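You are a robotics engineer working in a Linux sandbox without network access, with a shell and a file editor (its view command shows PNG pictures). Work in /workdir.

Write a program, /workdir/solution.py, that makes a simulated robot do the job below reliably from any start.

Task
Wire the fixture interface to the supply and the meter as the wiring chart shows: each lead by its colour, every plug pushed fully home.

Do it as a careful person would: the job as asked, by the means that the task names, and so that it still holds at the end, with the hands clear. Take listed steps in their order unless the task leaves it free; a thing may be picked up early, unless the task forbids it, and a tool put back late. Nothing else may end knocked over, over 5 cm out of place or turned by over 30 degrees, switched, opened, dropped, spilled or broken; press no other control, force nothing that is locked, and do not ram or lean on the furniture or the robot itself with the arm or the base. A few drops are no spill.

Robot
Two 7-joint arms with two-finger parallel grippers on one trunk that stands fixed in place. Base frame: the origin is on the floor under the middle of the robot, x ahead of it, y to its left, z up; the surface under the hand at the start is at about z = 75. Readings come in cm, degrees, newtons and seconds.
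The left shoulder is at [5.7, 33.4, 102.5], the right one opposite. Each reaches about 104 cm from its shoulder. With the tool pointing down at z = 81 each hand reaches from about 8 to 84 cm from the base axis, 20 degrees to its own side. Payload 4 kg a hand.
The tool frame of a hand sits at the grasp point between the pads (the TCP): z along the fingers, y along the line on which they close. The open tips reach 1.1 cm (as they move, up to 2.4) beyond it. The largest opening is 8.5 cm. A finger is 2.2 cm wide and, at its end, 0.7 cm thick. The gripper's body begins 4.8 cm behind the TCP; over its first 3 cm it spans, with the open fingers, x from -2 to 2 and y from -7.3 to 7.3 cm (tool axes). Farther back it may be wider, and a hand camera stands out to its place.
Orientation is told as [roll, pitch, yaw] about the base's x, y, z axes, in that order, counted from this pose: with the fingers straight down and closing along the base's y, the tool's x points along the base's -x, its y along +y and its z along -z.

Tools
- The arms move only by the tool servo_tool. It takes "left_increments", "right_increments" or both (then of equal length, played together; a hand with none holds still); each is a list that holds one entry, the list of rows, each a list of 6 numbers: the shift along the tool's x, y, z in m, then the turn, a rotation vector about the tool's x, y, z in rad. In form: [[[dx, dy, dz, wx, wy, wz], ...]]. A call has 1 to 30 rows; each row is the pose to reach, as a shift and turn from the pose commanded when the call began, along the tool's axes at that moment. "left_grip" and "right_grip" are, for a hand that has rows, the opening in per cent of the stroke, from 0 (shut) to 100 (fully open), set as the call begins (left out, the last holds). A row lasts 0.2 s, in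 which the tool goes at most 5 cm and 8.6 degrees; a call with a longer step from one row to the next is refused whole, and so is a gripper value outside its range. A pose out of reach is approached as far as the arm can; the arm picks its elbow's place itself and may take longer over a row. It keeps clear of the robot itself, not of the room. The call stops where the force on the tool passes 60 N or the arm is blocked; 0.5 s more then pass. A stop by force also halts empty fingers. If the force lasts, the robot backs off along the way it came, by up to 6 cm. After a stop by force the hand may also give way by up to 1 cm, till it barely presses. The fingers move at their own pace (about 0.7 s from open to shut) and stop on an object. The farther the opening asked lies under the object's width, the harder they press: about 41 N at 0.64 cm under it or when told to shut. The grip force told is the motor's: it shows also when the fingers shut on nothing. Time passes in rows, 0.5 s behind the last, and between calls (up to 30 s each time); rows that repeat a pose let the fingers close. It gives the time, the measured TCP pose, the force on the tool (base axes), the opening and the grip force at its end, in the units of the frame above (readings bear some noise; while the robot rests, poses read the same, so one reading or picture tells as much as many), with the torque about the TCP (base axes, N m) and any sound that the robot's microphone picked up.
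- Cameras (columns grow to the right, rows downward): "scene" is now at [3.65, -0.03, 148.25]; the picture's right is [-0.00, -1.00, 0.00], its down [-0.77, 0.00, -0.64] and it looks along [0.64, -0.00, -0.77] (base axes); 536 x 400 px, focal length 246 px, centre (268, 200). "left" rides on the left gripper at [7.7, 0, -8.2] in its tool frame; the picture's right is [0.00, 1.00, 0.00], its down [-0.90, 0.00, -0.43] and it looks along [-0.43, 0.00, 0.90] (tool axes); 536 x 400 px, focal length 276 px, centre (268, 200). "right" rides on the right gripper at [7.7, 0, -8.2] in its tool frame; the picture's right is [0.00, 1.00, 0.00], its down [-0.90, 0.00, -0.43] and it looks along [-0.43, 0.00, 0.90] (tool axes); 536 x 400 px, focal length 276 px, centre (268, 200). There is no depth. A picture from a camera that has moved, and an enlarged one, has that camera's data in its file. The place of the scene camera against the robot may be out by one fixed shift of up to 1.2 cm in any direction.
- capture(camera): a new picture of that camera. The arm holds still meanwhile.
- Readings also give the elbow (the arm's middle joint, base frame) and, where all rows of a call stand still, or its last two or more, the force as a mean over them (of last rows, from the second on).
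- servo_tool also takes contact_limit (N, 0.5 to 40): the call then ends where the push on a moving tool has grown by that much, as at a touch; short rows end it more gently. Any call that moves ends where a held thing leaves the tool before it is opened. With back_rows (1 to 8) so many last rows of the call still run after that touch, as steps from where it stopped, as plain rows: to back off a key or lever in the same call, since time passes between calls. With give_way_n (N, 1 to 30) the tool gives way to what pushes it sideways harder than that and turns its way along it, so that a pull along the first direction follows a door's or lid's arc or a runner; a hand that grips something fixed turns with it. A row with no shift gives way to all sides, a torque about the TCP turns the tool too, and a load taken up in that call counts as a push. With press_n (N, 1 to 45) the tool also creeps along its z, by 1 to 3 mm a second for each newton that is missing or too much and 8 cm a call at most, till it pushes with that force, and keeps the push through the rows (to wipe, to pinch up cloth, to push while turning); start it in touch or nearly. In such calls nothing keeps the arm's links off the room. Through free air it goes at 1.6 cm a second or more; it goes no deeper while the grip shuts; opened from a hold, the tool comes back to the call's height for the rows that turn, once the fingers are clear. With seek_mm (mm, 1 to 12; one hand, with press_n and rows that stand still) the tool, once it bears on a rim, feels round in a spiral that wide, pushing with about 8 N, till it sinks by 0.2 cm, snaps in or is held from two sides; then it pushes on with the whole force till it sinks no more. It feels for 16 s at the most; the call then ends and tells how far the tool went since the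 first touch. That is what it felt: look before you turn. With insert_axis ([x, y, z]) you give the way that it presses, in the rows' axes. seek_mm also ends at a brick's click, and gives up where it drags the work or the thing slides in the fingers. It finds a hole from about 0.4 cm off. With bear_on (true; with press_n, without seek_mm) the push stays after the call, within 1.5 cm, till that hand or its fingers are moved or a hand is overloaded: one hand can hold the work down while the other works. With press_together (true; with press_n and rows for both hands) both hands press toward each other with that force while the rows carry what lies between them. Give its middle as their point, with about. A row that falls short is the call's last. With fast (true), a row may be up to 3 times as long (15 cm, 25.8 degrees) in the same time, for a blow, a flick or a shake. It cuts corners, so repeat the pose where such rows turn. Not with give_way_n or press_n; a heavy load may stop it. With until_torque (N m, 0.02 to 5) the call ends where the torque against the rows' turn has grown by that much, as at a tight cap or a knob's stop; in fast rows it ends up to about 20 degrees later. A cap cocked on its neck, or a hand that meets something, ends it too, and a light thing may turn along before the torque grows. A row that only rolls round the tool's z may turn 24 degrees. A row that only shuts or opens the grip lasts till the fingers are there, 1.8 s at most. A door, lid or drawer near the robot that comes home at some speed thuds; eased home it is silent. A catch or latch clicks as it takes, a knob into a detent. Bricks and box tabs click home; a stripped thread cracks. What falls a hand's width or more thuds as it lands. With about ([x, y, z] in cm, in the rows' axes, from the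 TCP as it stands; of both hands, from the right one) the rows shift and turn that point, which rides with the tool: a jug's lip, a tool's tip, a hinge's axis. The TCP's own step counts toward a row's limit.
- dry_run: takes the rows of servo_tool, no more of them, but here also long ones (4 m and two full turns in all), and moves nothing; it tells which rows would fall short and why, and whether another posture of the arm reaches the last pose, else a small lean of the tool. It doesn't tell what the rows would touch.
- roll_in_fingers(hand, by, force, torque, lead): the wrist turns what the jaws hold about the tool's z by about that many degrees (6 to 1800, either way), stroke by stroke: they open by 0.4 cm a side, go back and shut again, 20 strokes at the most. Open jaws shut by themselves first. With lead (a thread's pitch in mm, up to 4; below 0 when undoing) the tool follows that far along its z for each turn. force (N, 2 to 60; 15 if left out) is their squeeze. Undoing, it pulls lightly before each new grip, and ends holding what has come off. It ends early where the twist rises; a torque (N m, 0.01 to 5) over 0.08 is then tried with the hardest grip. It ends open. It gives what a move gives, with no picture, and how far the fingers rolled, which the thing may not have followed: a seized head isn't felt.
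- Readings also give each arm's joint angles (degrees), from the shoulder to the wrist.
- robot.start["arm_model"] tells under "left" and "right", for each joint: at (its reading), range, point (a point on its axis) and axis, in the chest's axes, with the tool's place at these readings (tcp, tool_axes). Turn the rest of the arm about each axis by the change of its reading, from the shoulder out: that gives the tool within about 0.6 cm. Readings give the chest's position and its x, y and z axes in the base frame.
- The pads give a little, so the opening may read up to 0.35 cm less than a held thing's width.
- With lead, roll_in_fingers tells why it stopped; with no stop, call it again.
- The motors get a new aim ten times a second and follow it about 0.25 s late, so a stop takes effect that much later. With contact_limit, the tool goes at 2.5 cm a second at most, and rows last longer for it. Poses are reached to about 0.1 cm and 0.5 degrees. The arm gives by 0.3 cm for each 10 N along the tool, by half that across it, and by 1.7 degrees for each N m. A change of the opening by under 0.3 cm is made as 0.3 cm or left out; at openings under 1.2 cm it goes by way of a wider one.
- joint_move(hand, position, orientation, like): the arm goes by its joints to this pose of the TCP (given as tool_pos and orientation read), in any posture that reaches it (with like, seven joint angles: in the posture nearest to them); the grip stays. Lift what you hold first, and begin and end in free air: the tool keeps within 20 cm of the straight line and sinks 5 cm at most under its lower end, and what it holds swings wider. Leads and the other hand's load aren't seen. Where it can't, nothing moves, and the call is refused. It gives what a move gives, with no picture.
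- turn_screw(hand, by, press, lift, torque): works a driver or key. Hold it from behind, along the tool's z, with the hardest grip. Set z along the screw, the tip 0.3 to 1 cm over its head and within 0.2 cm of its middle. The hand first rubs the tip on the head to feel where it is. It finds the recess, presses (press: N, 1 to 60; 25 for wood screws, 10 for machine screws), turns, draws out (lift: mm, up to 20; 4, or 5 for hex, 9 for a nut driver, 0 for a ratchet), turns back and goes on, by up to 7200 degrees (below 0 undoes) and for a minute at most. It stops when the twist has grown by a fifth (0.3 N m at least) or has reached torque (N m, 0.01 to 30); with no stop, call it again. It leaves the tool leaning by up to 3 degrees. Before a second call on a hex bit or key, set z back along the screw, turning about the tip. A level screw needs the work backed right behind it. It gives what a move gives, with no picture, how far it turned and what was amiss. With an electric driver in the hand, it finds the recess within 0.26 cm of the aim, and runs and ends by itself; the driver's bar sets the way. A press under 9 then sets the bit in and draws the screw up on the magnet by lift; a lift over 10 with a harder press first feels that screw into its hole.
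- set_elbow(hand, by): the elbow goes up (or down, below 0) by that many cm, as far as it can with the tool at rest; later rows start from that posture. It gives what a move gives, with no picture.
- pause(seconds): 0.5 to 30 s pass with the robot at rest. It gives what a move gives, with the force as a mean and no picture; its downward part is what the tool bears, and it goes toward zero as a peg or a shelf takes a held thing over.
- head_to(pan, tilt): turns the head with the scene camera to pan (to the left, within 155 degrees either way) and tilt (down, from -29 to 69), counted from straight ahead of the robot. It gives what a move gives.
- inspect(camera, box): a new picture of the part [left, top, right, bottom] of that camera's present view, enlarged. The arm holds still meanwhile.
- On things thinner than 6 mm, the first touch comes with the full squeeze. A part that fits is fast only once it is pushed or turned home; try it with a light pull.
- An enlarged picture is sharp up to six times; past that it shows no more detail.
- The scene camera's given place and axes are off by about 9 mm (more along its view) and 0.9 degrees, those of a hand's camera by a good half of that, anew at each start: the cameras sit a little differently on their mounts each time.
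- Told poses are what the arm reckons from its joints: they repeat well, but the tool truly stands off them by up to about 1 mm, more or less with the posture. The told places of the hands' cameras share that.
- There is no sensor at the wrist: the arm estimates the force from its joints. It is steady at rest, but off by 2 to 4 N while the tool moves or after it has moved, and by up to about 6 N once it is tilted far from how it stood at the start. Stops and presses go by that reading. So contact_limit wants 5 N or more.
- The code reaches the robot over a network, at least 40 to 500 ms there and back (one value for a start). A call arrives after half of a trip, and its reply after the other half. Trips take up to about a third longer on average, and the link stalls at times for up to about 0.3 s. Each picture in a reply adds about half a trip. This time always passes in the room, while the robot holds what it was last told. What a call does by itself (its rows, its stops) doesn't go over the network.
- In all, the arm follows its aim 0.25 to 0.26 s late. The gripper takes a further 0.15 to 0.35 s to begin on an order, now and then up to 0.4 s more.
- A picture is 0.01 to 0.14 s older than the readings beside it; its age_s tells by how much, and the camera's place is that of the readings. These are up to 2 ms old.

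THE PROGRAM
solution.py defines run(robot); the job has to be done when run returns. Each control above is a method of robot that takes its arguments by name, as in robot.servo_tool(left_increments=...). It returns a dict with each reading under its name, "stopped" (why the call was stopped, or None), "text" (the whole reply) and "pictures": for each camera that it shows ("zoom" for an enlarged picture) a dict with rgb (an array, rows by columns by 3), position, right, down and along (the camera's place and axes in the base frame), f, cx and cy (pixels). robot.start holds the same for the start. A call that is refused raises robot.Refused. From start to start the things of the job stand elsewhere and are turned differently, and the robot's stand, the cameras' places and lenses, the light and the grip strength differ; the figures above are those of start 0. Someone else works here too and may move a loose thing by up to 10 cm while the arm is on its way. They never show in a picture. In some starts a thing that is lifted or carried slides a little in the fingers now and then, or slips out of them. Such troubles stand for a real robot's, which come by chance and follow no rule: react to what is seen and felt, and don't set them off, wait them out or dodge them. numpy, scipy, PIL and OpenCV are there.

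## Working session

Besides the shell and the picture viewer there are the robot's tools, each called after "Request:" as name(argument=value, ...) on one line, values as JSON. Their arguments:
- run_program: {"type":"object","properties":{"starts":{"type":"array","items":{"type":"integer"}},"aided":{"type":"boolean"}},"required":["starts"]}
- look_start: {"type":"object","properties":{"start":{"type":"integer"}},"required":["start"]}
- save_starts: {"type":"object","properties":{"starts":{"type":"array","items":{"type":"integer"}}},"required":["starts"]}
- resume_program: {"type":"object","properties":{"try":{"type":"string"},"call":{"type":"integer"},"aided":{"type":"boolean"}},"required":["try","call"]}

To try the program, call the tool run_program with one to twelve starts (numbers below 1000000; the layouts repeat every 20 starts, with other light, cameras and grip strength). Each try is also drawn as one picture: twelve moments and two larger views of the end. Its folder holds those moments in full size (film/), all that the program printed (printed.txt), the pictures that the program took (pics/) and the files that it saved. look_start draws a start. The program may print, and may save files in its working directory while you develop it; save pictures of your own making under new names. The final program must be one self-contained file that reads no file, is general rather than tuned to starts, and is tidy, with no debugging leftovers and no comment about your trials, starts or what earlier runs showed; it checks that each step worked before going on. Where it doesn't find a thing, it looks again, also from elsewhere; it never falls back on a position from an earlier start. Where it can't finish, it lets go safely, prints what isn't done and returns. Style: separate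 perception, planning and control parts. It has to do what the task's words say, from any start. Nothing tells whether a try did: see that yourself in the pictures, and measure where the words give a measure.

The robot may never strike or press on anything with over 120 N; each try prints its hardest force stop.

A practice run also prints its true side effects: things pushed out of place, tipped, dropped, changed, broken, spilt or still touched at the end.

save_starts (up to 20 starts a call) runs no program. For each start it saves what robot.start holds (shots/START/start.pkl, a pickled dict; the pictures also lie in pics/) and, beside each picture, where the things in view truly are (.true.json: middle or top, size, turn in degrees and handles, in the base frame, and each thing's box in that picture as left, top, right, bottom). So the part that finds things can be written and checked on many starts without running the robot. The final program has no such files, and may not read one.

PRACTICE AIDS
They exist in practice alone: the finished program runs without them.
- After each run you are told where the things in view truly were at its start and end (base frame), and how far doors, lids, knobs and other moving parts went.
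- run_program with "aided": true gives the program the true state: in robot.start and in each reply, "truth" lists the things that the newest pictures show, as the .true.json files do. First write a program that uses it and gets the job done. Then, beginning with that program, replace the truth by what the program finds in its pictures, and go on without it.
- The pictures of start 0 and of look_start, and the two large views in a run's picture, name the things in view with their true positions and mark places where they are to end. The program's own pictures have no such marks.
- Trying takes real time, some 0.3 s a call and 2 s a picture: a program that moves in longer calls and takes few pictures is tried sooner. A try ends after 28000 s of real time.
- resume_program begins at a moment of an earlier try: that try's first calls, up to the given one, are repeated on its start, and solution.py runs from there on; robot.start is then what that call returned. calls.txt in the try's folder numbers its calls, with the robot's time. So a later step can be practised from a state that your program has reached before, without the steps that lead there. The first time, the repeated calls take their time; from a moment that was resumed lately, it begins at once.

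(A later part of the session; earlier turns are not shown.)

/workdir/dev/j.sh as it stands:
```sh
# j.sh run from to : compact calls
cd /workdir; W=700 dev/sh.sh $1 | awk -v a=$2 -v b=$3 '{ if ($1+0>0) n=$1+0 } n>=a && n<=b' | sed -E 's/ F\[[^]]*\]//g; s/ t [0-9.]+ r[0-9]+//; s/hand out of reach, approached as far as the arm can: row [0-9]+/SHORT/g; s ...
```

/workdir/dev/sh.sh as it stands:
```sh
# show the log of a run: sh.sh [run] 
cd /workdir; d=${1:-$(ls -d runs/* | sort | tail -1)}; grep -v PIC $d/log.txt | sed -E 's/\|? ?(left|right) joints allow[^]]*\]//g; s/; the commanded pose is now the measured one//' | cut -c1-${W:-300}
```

Request:
run_program(starts=[60,61,62,63,64,65,66,68,69,70,77,79])

```text
start 60: the program ran to its end; ended at 873 s after 460 calls; force stops 0; side effects: none; picture: runs/048_start60/film.png
truly, at the start (base frame, cm): yellow patch lead middle [71.4, 40.5, 75.3]; yellow patch plug middle [67.6, 32.4, 75.6], turned 169.0 degrees; yellow patch plug middle [71.8, 31.6, 75.6], turned 169.0 degrees; red patch lead middle [50.2, 37.8, 75.3]; red patch plug middle [47.6, 29.2, 75.6], turned 177.0 degrees; red patch plug middle [51.8, 29.0, 75.6], turned 177.0 degrees; orange patch lead middle [77.1, 39.1, 75.3]; orange patch plug middle [75.6, 30.3, 75.6], turned -176.0 degrees; orange patch plug middle [79.8, 30.6, 75.6], turned -176.0 degrees; black patch lead middle [57.0, 37.7, 75.3]; black patch plug middle [58.2, 28.9, 75.6], turned -159.0 degrees; black patch plug middle [62.1, 30.4, 75.6], turned -159.0 degrees; blue patch lead middle [70.7, -29.2, 75.3]; blue patch plug middle [67.5, -20.8, 75.6], turned 7.0 degrees; blue patch plug middle [71.6, -20.3, 75.6], turned 7.0 degrees; green patch lead middle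 [49.1, -32.2, 75.4]
truly, at the end (base frame, cm): yellow patch lead middle [67.0, 12.1, 87.0]; yellow patch plug middle [71.5, 18.1, 80.9], turned 0.0 degrees; yellow patch plug middle [59.5, 12.5, 80.9], turned 90.0 degrees; red patch lead middle [65.2, 14.7, 88.3]; red patch plug middle [71.5, 14.7, 80.9], turned -1.0 degrees; red patch plug middle [59.5, 19.3, 80.9], turned 90.0 degrees; orange patch lead middle [67.3, 4.9, 85.8]; orange patch plug middle [71.5, 11.3, 80.9], turned -1.0 degrees; orange patch plug middle [59.5, 5.7, 80.9], turned 90.0 degrees; black patch lead middle [65.6, 12.1, 88.1]; black patch plug middle [59.5, 15.9, 80.9], turned 179.0 degrees; black patch plug middle [71.5, 7.9, 80.9], turned -1.0 degrees; blue patch lead middle [64.8, 1.0, 86.5]; blue patch plug middle [70.3, -1.6, 80.9], turned -174.0 degrees; blue patch plug middle [59.5, -4.5, 80.9], turned 90.0 degrees; green patch lead middle [66.8, 1.6, 87.3]
All leads are in and home.

start 61: the program ran to its end; ended at 923 s after 513 calls; force stops 0; side effects: none; picture: runs/048_start61/film.png
truly, at the start (base frame, cm): yellow patch lead middle [62.7, 39.6, 75.3]; yellow patch plug middle [57.3, 32.4, 75.6], turned 156.0 degrees; yellow patch plug middle [61.1, 30.8, 75.6], turned 160.0 degrees; red patch lead middle [41.6, 40.3, 75.3]; red patch plug middle [39.0, 31.8, 75.6], turned 177.0 degrees; red patch plug middle [43.2, 31.5, 75.6], turned 177.0 degrees; orange patch lead middle [68.7, 39.1, 75.4]; orange patch plug middle [67.6, 30.2, 75.6], turned -175.0 degrees; orange patch plug middle [71.7, 30.7, 75.6], turned -172.0 degrees; black patch lead middle [49.9, 36.8, 75.3]; black patch plug middle [48.4, 28.0, 75.6], turned -177.0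 degrees; black patch plug middle [52.6, 28.2, 75.6], turned -177.0 degrees; blue patch lead middle [58.3, -31.5, 75.3]; blue patch plug middle [58.1, -22.6, 75.6], turned -12.0 degrees; blue patch plug middle [62.2, -23.5, 75.6], turned -12.0 degrees; green patch lead middle [40.8, -32.9, 75.3]
truly, at the end (base frame, cm): yellow patch lead middle [54.2, 14.8, 88.8]; yellow patch plug middle [49.5, 12.5, 80.9], turned 89.0 degrees; yellow patch plug middle [59.6, 18.6, 80.9], turned 3.0 degrees; red patch lead middle [54.4, 17.1, 88.6]; red patch plug middle [49.5, 19.3, 80.9], turned 90.0 degrees; red patch plug middle [59.7, 15.2, 80.9], turned 2.0 degrees; orange patch lead middle [54.5, 8.1, 88.8]; orange patch plug middle [49.5, 5.7, 80.9], turned 91.0 degrees; orange patch plug middle [59.9, 11.8, 80.9], turned 2.0 degrees; black patch lead middle [54.4, 11.5, 88.6]; black patch plug middle [49.5, 15.9, 80.9], turned 179.0 degrees; black patch plug middle [60.1, 8.4, 80.9], turned 2.0 degrees; blue patch lead middle [55.3, -1.8, 88.7]; blue patch plug middle [49.5, -4.5, 80.9], turned 1.0 degrees; blue patch plug middle [60.8, -1.2, 80.9], turned -174.0 degrees; green patch lead middle [54.8, -1.0, 88.7]
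purple lead: the left hand can't get to where it was sent
All leads are in and home.

start 62: the program ran to its end; ended at 909 s after 454 calls; force stops 0; side effects: none; picture: runs/048_start62/film.png
truly, at the start (base frame, cm): yellow patch lead middle [66.5, 32.0, 75.3]; yellow patch plug middle [66.1, 23.1, 75.6], turned -168.0 degrees; yellow patch plug middle [70.2, 23.9, 75.6], turned -168.0 degrees; red patch lead middle [51.4, 29.9, 75.3]; red patch plug middle [49.0, 21.3, 75.6], turned 178.0 degrees; red patch plug middle [53.2, 21.1, 75.6], turned 178.0 degrees; orange patch lead middle [81.5, 26.5, 75.3]; orange patch plug middle [82.6, 17.6, 75.6], turned -159.0 degrees; orange patch plug middle [86.5, 19.1, 75.6], turned -160.0 degrees; black patch lead middle [57.9, 25.1, 75.3]; black patch plug middle [56.8, 16.3, 75.6], turned -174.0 degrees; black patch plug middle [60.9, 16.7, 75.6], turned -174.0 degrees; blue patch lead middle [69.0, -37.6, 75.3]; blue patch plug middle [68.1, -28.7, 75.6], turned -8.0 degrees; blue patch plug middle [72.3, -29.2, 75.6], turned -8.0 degrees; green patch lead middle [50.3, -27.9, 75.3]
truly, at the end (base frame, cm): yellow patch lead middle [66.9, 3.0, 87.1]; yellow patch plug middle [70.4, 9.5, 80.9], turned 7.0 degrees; yellow patch plug middle [59.5, 2.5, 80.9], turned 90.0 degrees; red patch lead middle [65.1, 5.6, 88.6]; red patch plug middle [70.8, 6.1, 80.9], turned 6.0 degrees; red patch plug middle [59.5, 9.3, 80.9], turned 90.0 degrees; orange patch lead middle [67.3, -3.9, 86.6]; orange patch plug middle [71.2, 2.7, 80.9], turned 6.0 degrees; orange patch plug middle [59.5, -4.3, 80.9], turned 90.0 degrees; black patch lead middle [65.7, 2.8, 88.3]; black patch plug middle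 [59.5, 5.9, 80.9], turned 180.0 degrees; black patch plug middle [71.7, -0.7, 80.9], turned 5.0 degrees; blue patch lead middle [64.3, -9.9, 88.3]; blue patch plug middle [59.5, -14.5, 80.9], turned 1.0 degrees; blue patch plug middle [69.9, -9.9, 80.9], turned 177.0 degrees; green patch lead middle [66.3, -7.4, 87.4]
All leads are in and home.

start 63: the program ran to its end; ended at 927 s after 456 calls; force stops 0; side effects: none; picture: runs/048_start63/film.png
truly, at the start (base frame, cm): yellow patch lead middle [63.3, 26.2, 75.3]; yellow patch plug middle [60.7, 17.7, 75.6], turned 177.0 degrees; yellow patch plug middle [64.8, 17.4, 75.6], turned 177.0 degrees; red patch lead middle [45.8, 21.0, 75.3]; red patch plug middle [43.2, 12.5, 75.6], turned 177.0 degrees; red patch plug middle [47.4, 12.2, 75.6], turned 177.0 degrees; orange patch lead middle [68.8, 30.1, 75.3]; orange patch plug middle [69.4, 21.1, 75.6], turned -162.0 degrees; orange patch plug middle [73.4, 22.4, 75.6], turned -162.0 degrees; black patch lead middle [53.1, 30.0, 75.3]; black patch plug middle [52.8, 21.1, 75.6], turned -169.0 degrees; black patch plug middle [56.9, 21.9, 75.6], turned -169.0 degrees; blue patch lead middle [66.6, -40.9, 75.3]; blue patch plug middle [61.4, -33.6, 75.6], turned 22.0 degrees; blue patch plug middle [65.3, -32.0, 75.6], turned 22.0 degrees; green patch lead middle [40.8, -38.8, 75.3]
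truly, at the end (base frame, cm): yellow patch lead middle [60.7, 4.0, 88.0]; yellow patch plug middle [65.3, 10.1, 80.9], turned -1.0 degrees; yellow patch plug middle [54.5, 2.5, 80.9], turned 89.0 degrees; red patch lead middle [59.5, 7.4, 88.7]; red patch plug middle [54.5, 9.3, 80.9], turned 90.0 degrees; red patch plug middle [65.3, 6.7, 80.9], turned -1.0 degrees; orange patch lead middle [62.1, -3.8, 85.8]; orange patch plug middle [65.3, 3.3, 80.9], turned -1.0 degrees; orange patch plug middle [54.5, -4.3, 80.9], turned 90.0 degrees; black patch lead middle [59.3, 0.6, 88.1]; black patch plug middle [54.5, 5.9, 80.9], turned 179.0 degrees; black patch plug middle [65.2, -0.1, 80.9], turned -1.0 degrees; blue patch lead middle [60.1, -8.5, 86.4]; blue patch plug middle [66.6, -10.1, 80.9], turned -180.0 degrees; blue patch plug middle [54.5, -14.5, 80.9], turned 90.0 degrees; green patch lead middle [60.2, -10.1, 88.6]
All leads are in and home.

start 64: the program ran to its end; ended at 838 s after 458 calls; force stops 0; side effects: none; picture: runs/048_start64/film.png
truly, at the start (base frame, cm): yellow patch lead middle [60.5, 34.6, 75.3]; yellow patch plug middle [58.5, 25.9, 75.6], turned -179.0 degrees; yellow patch plug middle [62.7, 25.9, 75.6], turned -179.0 degrees; red patch lead middle [43.9, 30.9, 75.3]; red patch plug middle [40.0, 22.9, 75.6], turned 168.0 degrees; red patch plug middle [44.1, 22.0, 75.6], turned 168.0 degrees; orange patch lead middle [68.2, 33.0, 75.3]; orange patch plug middle [65.8, 24.4, 75.6], turned 178.0 degrees; orange patch plug middle [70.0, 24.2, 75.6], turned 178.0 degrees; black patch lead middle [50.2, 35.5, 75.3]; black patch plug middle [50.1, 26.6, 75.6], turned -167.0 degrees; black patch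 plug middle [54.2, 27.5, 75.6], turned -168.0 degrees; blue patch lead middle [61.4, -34.8, 75.3]; blue patch plug middle [56.7, -27.1, 75.6], turned 18.0 degrees; blue patch plug middle [60.7, -25.9, 75.6], turned 18.0 degrees; green patch lead middle [41.6, -34.8, 75.3]
truly, at the end (base frame, cm): yellow patch lead middle [55.2, 9.8, 88.6]; yellow patch plug middle [49.5, 7.5, 80.9], turned 91.0 degrees; yellow patch plug middle [61.5, 13.1, 80.9], turned -1.0 degrees; red patch lead middle [55.3, 11.8, 88.4]; red patch plug middle [49.5, 14.3, 80.9], turned 90.0 degrees; red patch plug middle [61.5, 9.7, 80.9], turned -1.0 degrees; orange patch lead middle [55.2, 3.1, 88.6]; orange patch plug middle [49.5, 0.7, 80.9], turned 90.0 degrees; orange patch plug middle [61.5, 6.3, 80.9], turned -1.0 degrees; black patch lead middle [55.2, 6.4, 88.4]; black patch plug middle [49.5, 10.9, 80.9], turned 180.0 degrees; black patch plug middle [61.5, 2.9, 80.9], turned -1.0 degrees; blue patch lead middle [54.2, -4.1, 86.0]; blue patch plug middle [59.1, -7.4, 80.9], turned -179.0 degrees; blue patch plug middle [49.5, -9.5, 80.9], turned 90.0 degrees; green patch lead middle [53.8, -6.3, 88.7]
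All leads are in and home.

start 65: the program ran to its end; ended at 939 s after 458 calls; force stops 0; side effects: none; picture: runs/048_start65/film.png
truly, at the start (base frame, cm): yellow patch lead middle [55.5, 31.8, 75.3]; yellow patch plug middle [51.5, 23.8, 75.6], turned 167.0 degrees; yellow patch plug middle [55.6, 22.9, 75.6], turned 167.0 degrees; red patch lead middle [39.7, 31.8, 75.3]; red patch plug middle [36.0, 23.7, 75.6], turned 169.0 degrees; red patch plug middle [40.1, 22.9, 75.6], turned 169.0 degrees; orange patch lead middle [61.7, 27.3, 75.3]; orange patch plug middle [64.1, 18.7, 75.6], turned -150.0 degrees; orange patch plug middle [67.7, 20.7, 75.6], turned -150.0 degrees; black patch lead middle [45.5, 31.3, 75.3]; black patch plug middle [43.7, 22.5, 75.6], turned -178.0 degrees; black patch plug middle [47.9, 22.7, 75.6], turned -178.0 degrees; blue patch lead middle [52.3, -39.6, 75.3]; blue patch plug middle [51.2, -30.7, 75.6], turned -7.0 degrees; blue patch plug middle [55.4, -31.2, 75.6], turned -7.0 degrees; green patch lead middle [32.4, -41.9, 75.3]
truly, at the end (base frame, cm): yellow patch lead middle [50.2, 4.9, 88.6]; yellow patch plug middle [44.5, 2.5, 80.9], turned 90.0 degrees; yellow patch plug middle [55.9, 8.6, 80.9], turned 6.0 degrees; red patch lead middle [50.9, 7.8, 88.1]; red patch plug middle [44.5, 9.3, 80.9], turned 91.0 degrees; red patch plug middle [56.3, 5.2, 80.9], turned 6.0 degrees; orange patch lead middle [52.3, -4.4, 86.8]; orange patch plug middle [56.7, 1.9, 80.9], turned 6.0 degrees; orange patch plug middle [44.5, -4.3, 80.9], turned 89.0 degrees; black patch lead middle [50.5, 1.7, 88.4]; black patch plug middle [44.5, 5.9, 80.9], turned 179.0 degrees; black patch plug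 middle [57.1, -1.5, 80.9], turned 6.0 degrees; blue patch lead middle [49.9, -12.2, 88.8]; blue patch plug middle [44.5, -14.5, 80.9], turned 1.0 degrees; blue patch plug middle [55.9, -10.5, 80.9], turned 176.0 degrees; green patch lead middle [50.0, -9.9, 88.7]
All leads are in and home.

start 66: the program ran to its end; ended at 979 s after 471 calls; force stops 0; side effects: none; picture: runs/048_start66/film.png
truly, at the start (base frame, cm): yellow patch lead middle [66.4, 41.0, 75.3]; yellow patch plug middle [67.3, 32.1, 75.6], turned -160.0 degrees; yellow patch plug middle [71.3, 33.6, 75.6], turned -160.0 degrees; red patch lead middle [54.5, 40.0, 75.3]; red patch plug middle [51.0, 31.8, 75.6], turned 171.0 degrees; red patch plug middle [55.1, 31.1, 75.6], turned 171.0 degrees; orange patch lead middle [79.7, 37.3, 75.3]; orange patch plug middle [76.3, 29.1, 75.6], turned 172.0 degrees; orange patch plug middle [80.5, 28.4, 75.6], turned 172.0 degrees; black patch lead middle [60.1, 37.1, 75.3]; black patch plug middle [58.8, 28.2, 75.6], turned -176.0 degrees; black patch plug middle [63.0, 28.6, 75.6], turned -176.0 degrees; blue patch lead middle [68.8, -30.5, 75.3]; blue patch plug middle [68.1, -21.5, 75.6], turned -9.0 degrees; blue patch plug middle [72.2, -22.2, 75.6], turned -9.0 degrees; green patch lead middle [51.0, -33.2, 75.3]
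truly, at the end (base frame, cm): yellow patch lead middle [64.0, 16.2, 88.7]; yellow patch plug middle [59.5, 12.5, 80.9], turned 90.0 degrees; yellow patch plug middle [69.7, 20.2, 80.9], turned 0.0 degrees; red patch lead middle [64.2, 17.0, 88.9]; red patch plug middle [59.5, 19.3, 80.9], turned 180.0 degrees; red patch plug middle [69.7, 16.8, 80.9], turned -1.0 degrees; orange patch lead middle [66.5, 6.8, 87.4]; orange patch plug middle [69.7, 13.4, 80.9], turned -1.0 degrees; orange patch plug middle [59.5, 5.7, 80.9], turned 90.0 degrees; black patch lead middle [64.3, 12.4, 88.8]; black patch plug middle [59.5, 15.9, 80.9], turned 179.0 degrees; black patch plug middle [69.7, 10.0, 80.9], turned -1.0 degrees; blue patch lead middle [64.2, -1.8, 88.8]; blue patch plug middle [59.5, -4.5, 80.9], turned 0.0 degrees; blue patch plug middle [69.7, 0.3, 80.9], turned -174.0 degrees; green patch lead middle [64.4, 0.3, 88.8]
All leads are in and home.

start 68: the program ran to its end; ended at 867 s after 477 calls; force stops 0; side effects: none; picture: runs/048_start68/film.png
truly, at the start (base frame, cm): yellow patch lead middle [71.3, 31.2, 75.3]; yellow patch plug middle [67.6, 23.1, 75.6], turned 169.0 degrees; yellow patch plug middle [71.7, 22.3, 75.6], turned 169.0 degrees; red patch lead middle [50.1, 22.9, 75.3]; red patch plug middle [47.1, 14.5, 75.6], turned 174.0 degrees; red patch plug middle [51.2, 14.0, 75.6], turned 174.0 degrees; orange patch lead middle [77.4, 32.8, 75.3]; orange patch plug middle [75.1, 24.2, 75.6], turned 179.0 degrees; orange patch plug middle [79.3, 24.1, 75.6], turned 179.0 degrees; black patch lead middle [62.9, 34.8, 75.3]; black patch plug middle [57.4, 27.8, 75.6], turned 155.0 degrees; black patch plug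 middle [61.2, 26.0, 75.6], turned 155.0 degrees; blue patch lead middle [67.7, -33.3, 75.3]; blue patch plug middle [66.1, -24.5, 75.6], turned -3.0 degrees; blue patch plug middle [70.3, -24.7, 75.6], turned -3.0 degrees; green patch lead middle [52.7, -36.8, 75.3]
truly, at the end (base frame, cm): yellow patch lead middle [66.6, 7.9, 87.3]; yellow patch plug middle [70.5, 14.3, 80.9], turned -5.0 degrees; yellow patch plug middle [59.5, 7.5, 80.9], turned 90.0 degrees; red patch lead middle [64.5, 8.5, 86.1]; red patch plug middle [70.2, 10.9, 80.9], turned -5.0 degrees; red patch plug middle [59.5, 14.3, 80.9], turned 89.0 degrees; orange patch lead middle [66.8, 0.6, 85.9]; orange patch plug middle [70.0, 7.5, 80.9], turned -5.0 degrees; orange patch plug middle [59.5, 0.7, 80.9], turned 90.0 degrees; black patch lead middle [63.4, 3.6, 85.4]; black patch plug middle [69.8, 4.1, 80.9], turned -5.0 degrees; black patch plug middle [59.5, 10.9, 80.9], turned 89.0 degrees; blue patch lead middle [65.0, -3.6, 86.6]; blue patch plug middle [71.1, -5.2, 80.9], turned 177.0 degrees; blue patch plug middle [59.5, -9.5, 80.9], turned 90.0 degrees; green patch lead middle [64.9, -5.1, 88.8]
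red lead: the fingers didn't close on the plug
All leads are in and home.

start 69: the program ran to its end; ended at 859 s after 460 calls; force stops 0; side effects: none; picture: runs/048_start69/film.png
truly, at the start (base frame, cm): yellow patch lead middle [54.4, 30.9, 75.3]; yellow patch plug middle [51.7, 22.4, 75.6], turned 176.0 degrees; yellow patch plug middle [55.9, 22.2, 75.6], turned 176.0 degrees; red patch lead middle [36.9, 33.8, 75.3]; red patch plug middle [32.8, 25.9, 75.6], turned 166.0 degrees; red patch plug middle [36.9, 24.9, 75.6], turned 166.0 degrees; orange patch lead middle [68.9, 28.0, 75.3]; orange patch plug middle [69.8, 19.2, 75.6], turned -160.0 degrees; orange patch plug middle [73.8, 20.6, 75.6], turned -160.0 degrees; black patch lead middle [43.3, 35.2, 75.3]; black patch plug middle [43.5, 26.3, 75.6], turned -165.0 degrees; black patch plug middle [47.6, 27.3, 75.6], turned -165.0 degrees; blue patch lead middle [52.4, -37.8, 75.3]; blue patch plug middle [52.0, -28.8, 75.6], turned -10.0 degrees; blue patch plug middle [56.1, -29.7, 75.6], turned -12.0 degrees; green patch lead middle [39.0, -32.5, 75.3]
truly, at the end (base frame, cm): yellow patch lead middle [49.6, 9.7, 88.7]; yellow patch plug middle [44.5, 7.5, 80.9], turned 90.0 degrees; yellow patch plug middle [55.0, 13.6, 80.9], turned 4.0 degrees; red patch lead middle [49.4, 11.9, 88.7]; red patch plug middle [44.5, 14.3, 80.9], turned 180.0 degrees; red patch plug middle [55.2, 10.2, 80.9], turned 3.0 degrees; orange patch lead middle [52.0, 0.2, 85.7]; orange patch plug middle [55.5, 6.9, 80.9], turned 4.0 degrees; orange patch plug middle [44.5, 0.7, 80.9], turned 90.0 degrees; black patch lead middle [49.8, 6.6, 88.5]; black patch plug middle [44.5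, 10.9, 80.9], turned 179.0 degrees; black patch plug middle [55.7, 3.5, 80.9], turned 3.0 degrees; blue patch lead middle [49.9, -3.5, 86.3]; blue patch plug middle [56.1, -5.2, 80.9], turned -178.0 degrees; blue patch plug middle [44.5, -9.5, 80.9], turned 91.0 degrees; green patch lead middle [50.0, -5.1, 88.6]
All leads are in and home.

start 70: the program ran to its end; ended at 960 s after 489 calls; force stops 0; side effects: none; picture: runs/048_start70/film.png
truly, at the start (base frame, cm): yellow patch lead middle [65.9, 39.6, 75.3]; yellow patch plug middle [62.1, 31.5, 75.6], turned 169.0 degrees; yellow patch plug middle [66.2, 30.7, 75.6], turned 169.0 degrees; red patch lead middle [51.3, 35.8, 75.4]; red patch plug middle [45.0, 29.3, 75.6], turned 149.0 degrees; red patch plug middle [48.7, 27.4, 75.6], turned 149.0 degrees; orange patch lead middle [77.9, 37.3, 75.3]; orange patch plug middle [75.6, 28.7, 75.6], turned 179.0 degrees; orange patch plug middle [79.8, 28.6, 75.6], turned 179.0 degrees; black patch lead middle [56.1, 39.2, 75.3]; black patch plug middle [53.3, 30.7, 75.7], turned 173.0 degrees; black patch plug middle [57.4, 30.3, 75.6], turned 174.0 degrees; blue patch lead middle [60.4, -33.5, 75.4]; blue patch plug middle [61.3, -24.5, 75.7], turned -19.0 degrees; blue patch plug middle [65.3, -25.9, 75.6], turned -20.0 degrees; green patch lead middle [44.8, -26.4, 75.3]
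truly, at the end (base frame, cm): yellow patch lead middle [60.9, 13.4, 87.9]; yellow patch plug middle [65.2, 19.4, 80.9], turned -2.0 degrees; yellow patch plug middle [54.5, 12.5, 80.9], turned 90.0 degrees; red patch lead middle [60.7, 20.1, 84.6]; red patch plug middle [54.5, 19.3, 80.9], turned 89.0 degrees; red patch plug middle [65.1, 16.0, 80.9], turned 87.0 degrees; orange patch lead middle [61.5, 6.2, 87.3]; orange patch plug middle [65.1, 12.6, 80.9], turned -2.0 degrees; orange patch plug middle [54.5, 5.7, 80.9], turned 89.0 degrees; black patch lead middle [59.0, 9.9, 87.8]; black patch plug middle [54.5, 15.9, 80.9], turned 180.0 degrees; black patch plug middle [65.0, 9.2, 80.9], turned -3.0 degrees; blue patch lead middle [59.3, -1.8, 88.7]; blue patch plug middle [54.5, -4.5, 80.9], turned 90.0 degrees; blue patch plug middle [65.1, -0.3, 80.9], turned -175.0 degrees; green patch lead middle [59.5, -0.3, 88.9]
All leads are in and home.

start 77: the program ran to its end; ended at 921 s after 486 calls; force stops 0; side effects: none; picture: runs/048_start77/film.png
truly, at the start (base frame, cm): yellow patch lead middle [57.8, 26.5, 75.3]; yellow patch plug middle [56.7, 17.6, 75.6], turned -174.0 degrees; yellow patch plug middle [60.8, 18.1, 75.6], turned -174.0 degrees; red patch lead middle [39.6, 20.5, 75.3]; red patch plug middle [37.4, 11.9, 75.6], turned 180.0 degrees; red patch plug middle [41.6, 11.8, 75.6], turned 179.0 degrees; orange patch lead middle [65.1, 24.7, 75.3]; orange patch plug middle [65.7, 15.7, 75.6], turned -163.0 degrees; orange patch plug middle [69.7, 17.0, 75.6], turned -163.0 degrees; black patch lead middle [47.0, 24.9, 75.3]; black patch plug middle [45.3, 16.2, 75.6], turned -178.0 degrees; black patch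 plug middle [49.5, 16.3, 75.6], turned -178.0 degrees; blue patch lead middle [56.9, -44.3, 75.3]; blue patch plug middle [56.9, -35.3, 75.6], turned -14.0 degrees; blue patch plug middle [60.9, -36.4, 75.6], turned -14.0 degrees; green patch lead middle [40.6, -41.4, 75.3]
truly, at the end (base frame, cm): yellow patch lead middle [56.3, -1.2, 87.8]; yellow patch plug middle [60.9, 5.0, 80.9], turned -2.0 degrees; yellow patch plug middle [49.5, -2.5, 80.9], turned 90.0 degrees; red patch lead middle [54.8, 2.6, 88.7]; red patch plug middle [49.5, 4.3, 80.9], turned 91.0 degrees; red patch plug middle [60.8, 1.6, 80.9], turned -3.0 degrees; orange patch lead middle [56.9, -8.4, 87.1]; orange patch plug middle [60.7, -1.8, 80.9], turned -2.0 degrees; orange patch plug middle [49.5, -9.3, 80.9], turned 90.0 degrees; black patch lead middle [54.4, -4.7, 87.8]; black patch plug middle [49.5, 0.9, 80.9], turned 180.0 degrees; black patch plug middle [60.6, -5.2, 80.9], turned -3.0 degrees; blue patch lead middle [54.2, -16.2, 88.6]; blue patch plug middle [49.5, -19.5, 80.9], turned 90.0 degrees; blue patch plug middle [59.6, -14.1, 80.9], turned 179.0 degrees; green patch lead middle [54.3, -14.0, 88.8]
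All leads are in and home.

start 79: the program ran to its end; ended at 881 s after 475 calls; force stops 0; side effects: none; picture: runs/048_start79/film.png
truly, at the start (base frame, cm): yellow patch lead middle [64.8, 28.2, 75.4]; yellow patch plug middle [67.0, 19.7, 75.6], turned -150.0 degrees; yellow patch plug middle [70.8, 21.4, 75.6], turned -151.0 degrees; red patch lead middle [53.5, 27.6, 75.3]; red patch plug middle [48.7, 20.1, 75.6], turned 161.0 degrees; red patch plug middle [52.7, 18.7, 75.6], turned 161.0 degrees; orange patch lead middle [74.4, 31.0, 75.3]; orange patch plug middle [76.7, 22.4, 75.6], turned -151.0 degrees; orange patch plug middle [80.4, 24.4, 75.6], turned -151.0 degrees; black patch lead middle [59.0, 31.1, 75.3]; black patch plug middle [58.4, 21.7, 75.6], turned -174.0 degrees; black patch plug middle [61.8, 23.4, 75.7], turned -179.0 degrees; blue patch lead middle [71.4, -38.8, 75.3]; blue patch plug middle [68.2, -30.5, 75.6], turned 7.0 degrees; blue patch plug middle [72.4, -29.9, 75.6], turned 7.0 degrees; green patch lead middle [47.7, -39.7, 75.3]
truly, at the end (base frame, cm): yellow patch lead middle [65.3, 4.7, 88.6]; yellow patch plug middle [59.5, 2.5, 80.9], turned 92.0 degrees; yellow patch plug middle [71.5, 8.1, 80.9], turned 0.0 degrees; red patch lead middle [65.2, 6.9, 88.6]; red patch plug middle [59.5, 9.3, 80.9], turned 180.0 degrees; red patch plug middle [71.5, 4.7, 80.9], turned -1.0 degrees; orange patch lead middle [65.2, -1.9, 88.6]; orange patch plug middle [59.5, -4.3, 80.9], turned 90.0 degrees; orange patch plug middle [71.5, 1.3, 80.9], turned -1.0 degrees; black patch lead middle [64.2, -1.6, 85.6]; black patch plug middle [71.5, -2.1, 80.9], turned -1.0 degrees; black patch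 plug middle [59.5, 5.9, 80.9], turned 89.0 degrees; blue patch lead middle [64.3, -8.7, 85.8]; blue patch plug middle [69.7, -11.4, 80.9], turned 178.0 degrees; blue patch plug middle [59.5, -14.5, 80.9], turned 91.0 degrees; green patch lead middle [64.2, -10.6, 88.7]
All leads are in and home.
```

```bash
cd /workdir; python dev/sum.py runs/048_*; for r in runs/048_*; do grep -E "contact_limit': (7|9|11|13|15)\}" $r/log.txt | grep -i stopped | sed -E 's/(left|right) joints allow[^|]*\|?//g; s/ J\[[^]]*\]//g; s/: the force.*//' | sed "s/^/${r: -2} /" | cut -c1-260; done
```

```text
== 048_start60 | bla l39 r38 P P | ora l38 r37 P P | red l38 r37 P P | yel l41 r38 P P | blu r43 l38 P P | gre r38 l38 P P | whi r38 l36 P P | pur r38 l40 P P  FINAL done 8 not home []  grip 31 elbows 17 short 0 t ('872.5', '844')
== 048_start61 | bla l39 r40 P P | ora l45 r32 P P | red l39 r40 P P | yel l46 r35 P P | blu r38 l38 P P | gre r38 l44 P P | whi r42 l39q.75 P P | pur <the left hand can't get to where it was sent> REGROUP r38 l39 P P  FINAL done 8 not home []  grip 26 elbows 26 short 11 t ('923.3', '872')
== 048_start62 | bla l39 r38 P P | ora l38 r37 P P | red l38 r37 P P | yel l39 r38 P P | blu r38 l41 P P | gre r38 l37 P P | whi r39 l37 P P | pur r39 l37 P P  FINAL done 8 not home []  grip 32 elbows 17 short 0 t ('908.5', '819')
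== 048_start63 | bla l39 r39 P P | ora l38 r38 P P | red l41 r38 P P | yel l38 r38 P P | blu r38 l37 P P | gre pick('0', '46', '6') r45 l37 P P | whi r38 l38 P P | pur r43 l51 P P  FINAL done 8 not home []  grip 29 elbows 15 short 0 t ('926.6', '857')
== 048_start64 | bla l38 r43 P P | ora l39 r36 P P | red l39 r41 P P | yel l38 r38 P P | blu r40 l37 P P | gre r38 l37 P P | whi r38 l30 P P | pur r39 l36 P P  FINAL done 8 not home []  grip 42 elbows 12 short 0 t ('838.1', '791')
== 048_start65 | bla l38 r37 P P | ora l38 r38 P P | red l39 r35 P P | yel l38 r36 P P | blu r38 l38 P P(0.35)NOSNAP z0.66q.78 ROCKT | gre pick('0', '46', '6') r44 l36 P P | whi r39 l37 P P | pur r39 l36 P P  FINAL done 8 not home []  grip 42 elbows 12 short 0 t ('937.5', '883')
== 048_start66 | bla l38 r36 P P | ora pick('0', '46', '12') l45 r38 P P | red l38 r41 P P | yel l38 r36 P P | blu r39 l40 P P | gre r38 l42 P P | whi pick('0', '15', '-12') LET_HANGr r38 l38 P P | pur r38 l37 P P  FINAL done 8 not home []  grip 28 elbows 13 short 1 t ('979.0', '880')
== 048_start68 | bla l43 r38 P P | ora l39 r38 P P | red <the fingers didn't close on the plug> REGROUP l42 r37 P P | yel l38 r38 P P | blu r38 l37 P PNOSNAP z0.47q.69 ROCKT | gre r38 l41 P P | whi pick('0', '46', '0') r46 l38 P P | pur r39 l37 P P  FINAL done 8 not home []  grip 36 elbows 15 short 0 t ('866.8', '825')
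== 048_start69 | bla l38 r40 P P | ora l38 r37 P P | red l38 r40 P P | yel l39 r37 P P | blu r38 l38 P P | gre r39 l36 P P | whi r38 l38 P P | pur r38 l34 P P  FINAL done 8 not home []  grip 24 elbows 12 short 0 t ('858.3', '807')
== 048_start70 | bla l39 r37 P P | ora pick('0', '52', '6') l40 r38 P P | red l38 r35 P P | yel l38 r37 P P | blu r39 l38 P P | gre r38 l36 P P | whi r39 l39 P P | pur r39 l37 P P  FINAL done 8 not home []  grip 29 elbows 24 short 6 t ('960.2', '895')
== 048_start77 | bla l38 r38 P P | ora l38 r38 P P | red pick('0', '52', '-6') l38 r42 P P | yel l38 r38 P P | blu r40 l36 P P | gre r39 l33 P P | whi pick('0', '0', '0') LET_HANGr r38 l37 P P | pur r37 l36 P P  FINAL done 8 not home []  grip 44 elbows 14 short 0 t ('920.5', '861')
== 048_start79 | bla l42 r38 P P | ora l35 r37 P P | red l40 r40 P P | yel l38 r34 P P | blu r39 l37 P P | gre r39 l40 P P | whi pick('0', '15', '-12') LET_HANGr r38 l37 P P | pur r39 l39 P P  FINAL done 8 not home []  grip 31 elbows 14 short 0 t ('880.3', '838')
61 402 servo t 744.2 r706 {'contact_limit': 7} L [43.17,-11.32,84.33] [-0.9,-40.0,0.7] F[1.6,-1.4,0.0] w2.28/0 R [61.95,-14.87,84.16] [-0.3,-42.8,95.5] F[-2.5,2.2,-0.4] w2.28/0   stops so far: 1 | stopped in row 1 (left hand): the arm was blocked (arm near the
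```

```bash
cd /workdir && W=330 dev/j.sh runs/048_start61 392 432 | grep -v -E "FIT|PIC|PROUD|see_prot"
```

```text
392 servo {'contact_limit': 20} L [48.1,-11.46,85.33] [0.2,-39.0,-0.3] w1.27/27 J[95,105,127,96,81,-88,-7] R [61.39,-9.97,85.25] [0.0,-41.9,94.7] w1.27/27 J[10,52,14,78,-59,69,-53] 
393 set_e {'hand': 'left', 'by': 40} L [48.08,-11.47,85.33] [0.2,-39.0,-0.3] w1.27/27 J[99,97,115,96,88,-77,-6] left SHORT
394 servo {'contact_limit': 20} L [48.22,-11.48,84.97] [0.2,-39.0,-0.3] w1.27/27 J[99,99,116,96,87,-78,-6] R [61.44,-9.96,84.8] [0.4,-41.9,94.8] w1.27/27 J[10,52,14,78,-58,69,-53] 
395 set_e {'hand': 'left', 'by': 38.8} L [48.2,-11.5,84.98] [0.2,-39.0,-0.3] w1.27/26 J[99,99,116,96,87,-78,-6] left SHORT
   AIMERR [ 0.06 -0.06  0.  ] [-0.    0.01  0.  ]
>> white push_home left
396 servo {'press_n': 24.0, 'seek_mm': 6, 'about': [1.8061413554634063, -0.0016893215421353, 4.295986160277174]} L [48.09,-11.3,82.84] [-0.9,-40.0,0.7] w1.27/26 J[100,102,115,98,84,-77,-7] | the left tool went since the first touch: [-0.09, 0.14, -1.32] | heard: snap | stopped in row 5 (left hand): it sank and bears again, or is
>> white push_home right
397 servo {'press_n': 24.0, 'seek_mm': 6, 'about': [1.4454271172829953, -0.013630713758239522, 4.657293903208283]} R [61.45,-9.86,82.68] [-0.3,-42.8,95.5] w1.27/26 J[9,54,13,78,-60,68,-50] | the right tool went since the first touch: [-0.02, -0.01, -1.01] | heard: snap | stopped in row 5 (right hand): it sank and bears again, or
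398 servo {'left_grip': 27.1, 'right_grip': 27.1} L [48.08,-11.29,82.84] [-0.9,-40.0,0.7] w2.28/0 J[100,102,115,98,84,-77,-7] R [61.45,-9.86,82.68] [-0.3,-42.8,95.5] w2.28/0 J[9,54,13,78,-60,68,-50] 
399 servo {'contact_limit': 7} L [43.17,-11.32,84.32] [-0.9,-40.1,0.7] w2.28/0 J[98,112,135,101,78,-96,-11] R [61.95,-14.89,84.19] [-0.3,-42.8,95.5] w2.28/0 J[4,54,14,77,-57,72,-49] 
402 servo {'contact_limit': 7} L [43.17,-11.32,84.33] [-0.9,-40.0,0.7] w2.28/0 J[98,112,135,101,78,-96,-11] R [61.95,-14.87,84.16] [-0.3,-42.8,95.5] w2.28/0 J[4,54,14,77,-57,72,-49]  | stops so far: 1 | stopped in row 1 (left hand): the arm was blocked (arm near the robot's body)
403 servo {'contact_limit': 15} L [44.52,-11.3,84.3] [-0.9,-40.0,0.7] w2.28/0 J[98,110,131,100,79,-92,-10] | stops so far: 1
404 servo {'contact_limit': 15} L [44.56,-11.32,84.35] [-31.4,-26.6,52.9] w2.28/0 J[98,110,131,100,79,-92,-55] | stops so far: 1
405 servo {'contact_limit': 9} L [40.08,-11.36,99.85] [-31.4,-26.6,52.8] w2.28/0 J[99,94,142,94,93,-102,-50] R [62.18,-17.8,99.67] [-0.4,-42.7,95.5] w2.28/0 J[2,43,16,67,-51,87,-63]  | stops so far: 1
>> purple pick_up
406 servo  L [43.93,24.97,110.1] [0.0,0.1,20.1] w2.28/0 J[66,40,106,86,140,-103,13] R [44.03,-38.14,110.07] [0.1,-0.3,95.1] w2.28/0 J[16,10,30,86,-5,85,-71]  | stops so far: 1
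407 set_e {'hand': 'left', 'by': 10.8} L [43.92,24.93,110.07] [-0.1,0.1,20.1] w2.28/0 J[48,11,46,86,171,-85,-22] stops so far: 1
408 servo  L [43.99,24.92,110.07] [0.0,0.1,20.1] w2.28/0 J[48,12,46,86,171,-85,-22] R [43.93,-38.01,109.89] [-0.1,-0.1,-90.0] w2.28/0 J[-1,9,8,86,-1,84,99]  | stops so far: 1
>> purple search
413 DRY {'stopped': None, 'every row is in reach': ''} every row is in reach
414 servo {'right_grip': 30.6} R [41.91,-15.47,95.36] [-0.3,51.9,-81.7] w2.6/0 J[-9,29,0,112,-52,70,141] | stops so far: 1
415 servo  R [41.96,-15.29,86.42] [-0.2,52.2,-81.5] w2.6/0 J[-10,41,-1,115,-57,61,154] | stops so far: 1
417 servo  R [41.99,-15.45,79.98] [-0.1,52.1,-81.3] w2.6/0 J[-10,50,-1,115,-61,56,162] | stops so far: 1
419 servo {'contact_limit': 12} R [41.99,-15.33,77.55] [-0.1,52.1,-81.3] w2.6/0 J[-11,53,-2,114,-62,54,165] | stops so far: 1
420 servo {'right_grip': 0.0} R [41.99,-15.34,77.56] [-0.1,52.1,-81.8] w1.31/27 J[-11,53,-2,115,-63,54,165] | stops so far: 1
421 servo  R [42.0,-15.35,85.48] [0.0,52.0,-81.4] w1.31/27 J[-10,42,-1,115,-58,60,155] | stops so far: 1
   HOLD right [-0.51  0.    2.42] slant 38.0 w 1.31 ready True
>> purple catch left
>> purple hoist right 
422 servo  R [41.94,-15.42,110.67] [0.1,15.2,-81.3] w1.31/26 J[16,9,2,86,-15,82,86] | stops so far: 1
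423 servo  R [48.68,-20.34,110.66] [0.0,7.4,-155.9] w1.31/27 J[26,12,13,81,-4,78,11] | stops so far: 1
424 servo  R [55.49,-25.29,110.57] [0.1,0.4,130.3] w1.31/27 J[23,27,27,62,-11,93,-49] | stops so far: 1
>> purple watch_hanging left  
425 servo {'left_grip': 45.9} L [36.82,-8.24,103.05] [0.1,-24.9,-40.1] w3.88/0 J[102,19,60,100,160,-45,3] | stops so far: 1
426 servo {'left_grip': 45.9} L [43.07,-13.4,100.22] [0.1,-24.9,-40.1] w3.88/0 J[87,31,51,89,150,-47,11] R [55.51,-25.25,117.57] [0.0,-0.2,129.8] w1.31/26 J[20,29,27,45,-13,107,-50]  | stops so far: 1
427 set_e {'hand': 'left', 'by': 3.5} L [43.07,-13.4,100.27] [0.1,-25.0,-40.0] w3.88/0 J[69,25,22,88,173,-42,-7] stops so far: 1
429 servo  R [55.55,-25.21,110.55] [0.0,-0.2,129.8] w1.31/26 J[23,27,26,61,-12,93,-50] | stops so far: 1
430 pause {'seconds': 0.5} stops so far: 1
432 pause {'seconds': 0.8} stops so far: 1
```

```bash
cd /workdir && grep -n "SETBACK" runs/048_start68/log.txt; n=$(grep -B12 -m1 "SETBACK" runs/048_start68/log.txt | grep -oE "^[0-9]+" | tail -1); W=200 dev/j.sh runs/048_start68 $((n-24)) $((n+3)); grep -E "out of reach" runs/048_start70/log.txt | sed -E 's/(left|right) joints allow[^|]*\|?//g; s/ F\[[^]]*\]//g' | cut -c1-330
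```

```text
238:SETBACK pick_up the fingers didn't close on the plug
132 servo  L [70.28,12.35,98.27] [-0.1,-39.0,-94.3] w1.33/36 J[6,55,15,42,-51,90,-78] R [55.01,0.69,98.27] [-0.3,-37.8,0.0] w1.28/36 J[65,27,24,97,28,33,113] 
   TRACK supply same 2/3 [0.02 0.03] min 0.96 false [0.81 0.77]
   TRACK interface same 9/9 [ 0.04 -0.02] min 0.94 false [0.75 0.74]
135 servo {'contact_limit': 20} L [70.28,12.55,85.81] [0.0,-38.5,-94.2] w1.33/35 J[6,61,15,52,-53,78,-67] R [55.16,0.82,85.78] [0.2,-37.8,-0.3] w1.28/36 J[68,41,31,104,33,13,100] 
136 servo {'contact_limit': 20} L [70.07,9.39,85.34] [0.0,-38.8,-94.0] w1.33/36 J[9,61,15,53,-54,76,-68] R [58.11,0.76,85.29] [0.2,-37.8,-0.3] w1.28/35 J[63,43,28,100,32,14,102] 
137 servo {'contact_limit': 20} L [70.08,9.38,84.81] [-0.1,-38.8,-93.9] w1.33/36 J[9,62,15,53,-54,76,-68] R [58.18,0.73,84.88] [-0.4,-37.3,0.1] w1.28/36 J[62,43,27,100,32,15,103] 
   AIMERR [ 0.04 -0.01  0.01] [ 0.02 -0.03 -0.04]
>> orange push_home right
138 servo {'press_n': 24.0, 'seek_mm': 6, 'about': [1.7181033230580995, -0.054082647283040367, 4.3539654595923505]} R [58.13,0.67,82.81] [0.3,-38.4,0.0] w1.28/36 J[65,46,31,102,33,9,99] | the right to
>> orange push_home left
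139 servo {'press_n': 24.0, 'seek_mm': 6, 'about': [1.2783919493275524, 0.0066661516634322834, 4.649193704331386]} L [70.11,9.45,82.8] [0.7,-39.7,-94.7] w1.28/36 J[8,63,13,54,-55,74,-65] | the left to
140 servo {'right_grip': 27.1, 'left_grip': 27.1} L [70.11,9.45,82.8] [0.7,-39.7,-94.7] w2.29/0 J[8,63,13,54,-55,74,-65] R [58.13,0.66,82.81] [0.4,-38.3,-0.1] w2.29/0 J[65,46,31,102,33,9,99] 
141 servo {'contact_limit': 7} L [70.5,14.44,84.22] [0.7,-39.7,-94.7] w2.29/0 J[4,63,14,53,-53,78,-64] R [53.15,0.62,84.28] [0.4,-38.3,-0.1] w2.29/0 J[73,43,35,109,33,9,96] 
>> orange see_protrusion right
   FIT find_seated orange q0.80 [59.42  0.64 81.2 ] tilt 0.7 az 177 
   PROUD right -0.01
>> orange see_protrusion left
   FIT find_seated orange q0.69 [69.96  7.45 81.11] tilt 0.5 az -2 
   PROUD left -0.11
144 servo {'contact_limit': 7} L [70.71,17.38,99.88] [0.7,-39.7,-94.7] w2.29/0 J[0,55,14,39,-50,94,-77] R [50.14,0.67,99.85] [0.4,-38.3,-0.1] w2.29/0 J[73,22,28,102,31,34,107] 
>> red pick_up
145 servo  L [44.0,38.04,109.94] [0.0,0.2,-94.3] w2.29/0 J[17,9,30,86,-4,84,-72] R [44.04,-24.97,109.99] [0.0,0.1,-20.0] w2.29/0 J[36,10,31,85,-5,85,154] 
146 servo  L [44.01,38.03,109.99] [-0.2,0.0,90.1] w2.29/0 J[0,9,8,86,-1,84,99] R [44.02,-24.97,109.84] [0.0,0.1,-20.0] w2.29/0 J[36,10,31,86,-5,84,154] 
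>> red search
   FIT find_lying red q0.98 [51.19 14.33 75.69] tilt 90.0 az -95 
   FIT find_lying red q0.96 [47.01 14.76 75.69] tilt 90.3 az -96 
   FIT find_lying red q0.02 [68.94 48.32 75.69] tilt 90.3 az 163 
148 DRY {'stopped': None, 'every row is in reach': ''} every row is in reach
149 servo {'left_grip': 30.6} L [51.31,15.87,95.54] [0.4,52.1,84.7] w2.61/0 J[-10,37,-2,96,-51,72,131]
150 servo  L [51.37,15.96,86.5] [-0.2,52.1,84.6] w2.61/0 J[-10,46,-3,99,-55,64,142]
   FIT find_resting red q0.89 [51.22 14.3  75.69] tilt 90.0 az -96 
152 servo  L [51.34,15.98,79.99] [-0.1,52.1,84.2] w2.61/0 J[-10,54,-3,98,-57,60,149]
   FIT find_resting red q0.85 [51.25 14.31 75.69] tilt 90.0 az -96 
154 servo {'contact_limit': 12} L [51.44,16.05,78.71] [-0.2,51.7,84.2] w2.55/0 J[-11,55,-3,98,-57,59,150] | stopped in row 5 (left hand): the force on the tool changed by as much as was asked; the com
155 servo {'left_grip': 0.0} L [51.36,15.94,78.7] [0.6,51.8,84.3] w0.0/29 J[-10,56,-3,98,-57,60,149]
SETBACK pick_up the fingers didn't close on the plug
>> red regroup
156 servo {'right_grip': 30.6} R [44.02,-24.97,109.84] [0.0,0.1,-20.0] w2.61/0 J[36,10,30,86,-5,84,154]
157 servo {'left_grip': 30.6} L [51.32,16.01,78.71] [0.5,51.8,84.4] w2.55/0 J[-10,55,-3,98,-57,60,149]
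158 servo  L [51.36,15.91,80.69] [0.6,51.8,84.3] w2.61/0 J[-10,53,-3,98,-56,61,147]
432 set_e t 861.7 r806 {'hand': 'left', 'by': 25.4} L [47.18,-17.51,100.46] [-0.1,-38.0,-0.1] w1.32/28 J[99,75,111,74,111,-78,-18] left hand out of reach, approached as far as the arm can: row 1
436 set_e t 865.5 r811 {'hand': 'left', 'by': 26.4} L [47.11,-17.51,96.78] [-0.1,-38.0,-0.1] w1.32/29 J[99,79,111,78,108,-76,-17] left hand out of reach, approached as far as the arm can: row 1
440 set_e t 870.3 r818 {'hand': 'left', 'by': 28.8} L [50.0,-1.1,98.29] [-0.2,-37.0,0.2] w1.32/29 J[99,69,109,103,107,-66,10] left hand out of reach, approached as far as the arm can: row 1
444 set_e t 881.1 r837 {'hand': 'left', 'by': 28.7} L [50.03,-1.02,85.88] [0.3,-36.9,0.4] w1.32/29 J[85,44,49,110,167,-13,-41] left hand out of reach, approached as far as the arm can: row 1
446 set_e t 885.0 r844 {'hand': 'left', 'by': 5.4} L [52.98,-1.11,85.31] [-0.2,-37.4,0.2] w1.32/29 J[79,44,44,107,173,-11,-45] left hand out of reach, approached as far as the arm can: row 1
448 set_e t 887.4 r847 {'hand': 'left', 'by': 4.6} L [53.0,-1.1,84.88] [-0.2,-37.4,0.2] w1.32/28 J[78,45,44,107,173,-10,-45] left hand out of reach, approached as far as the arm can: row 1
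```

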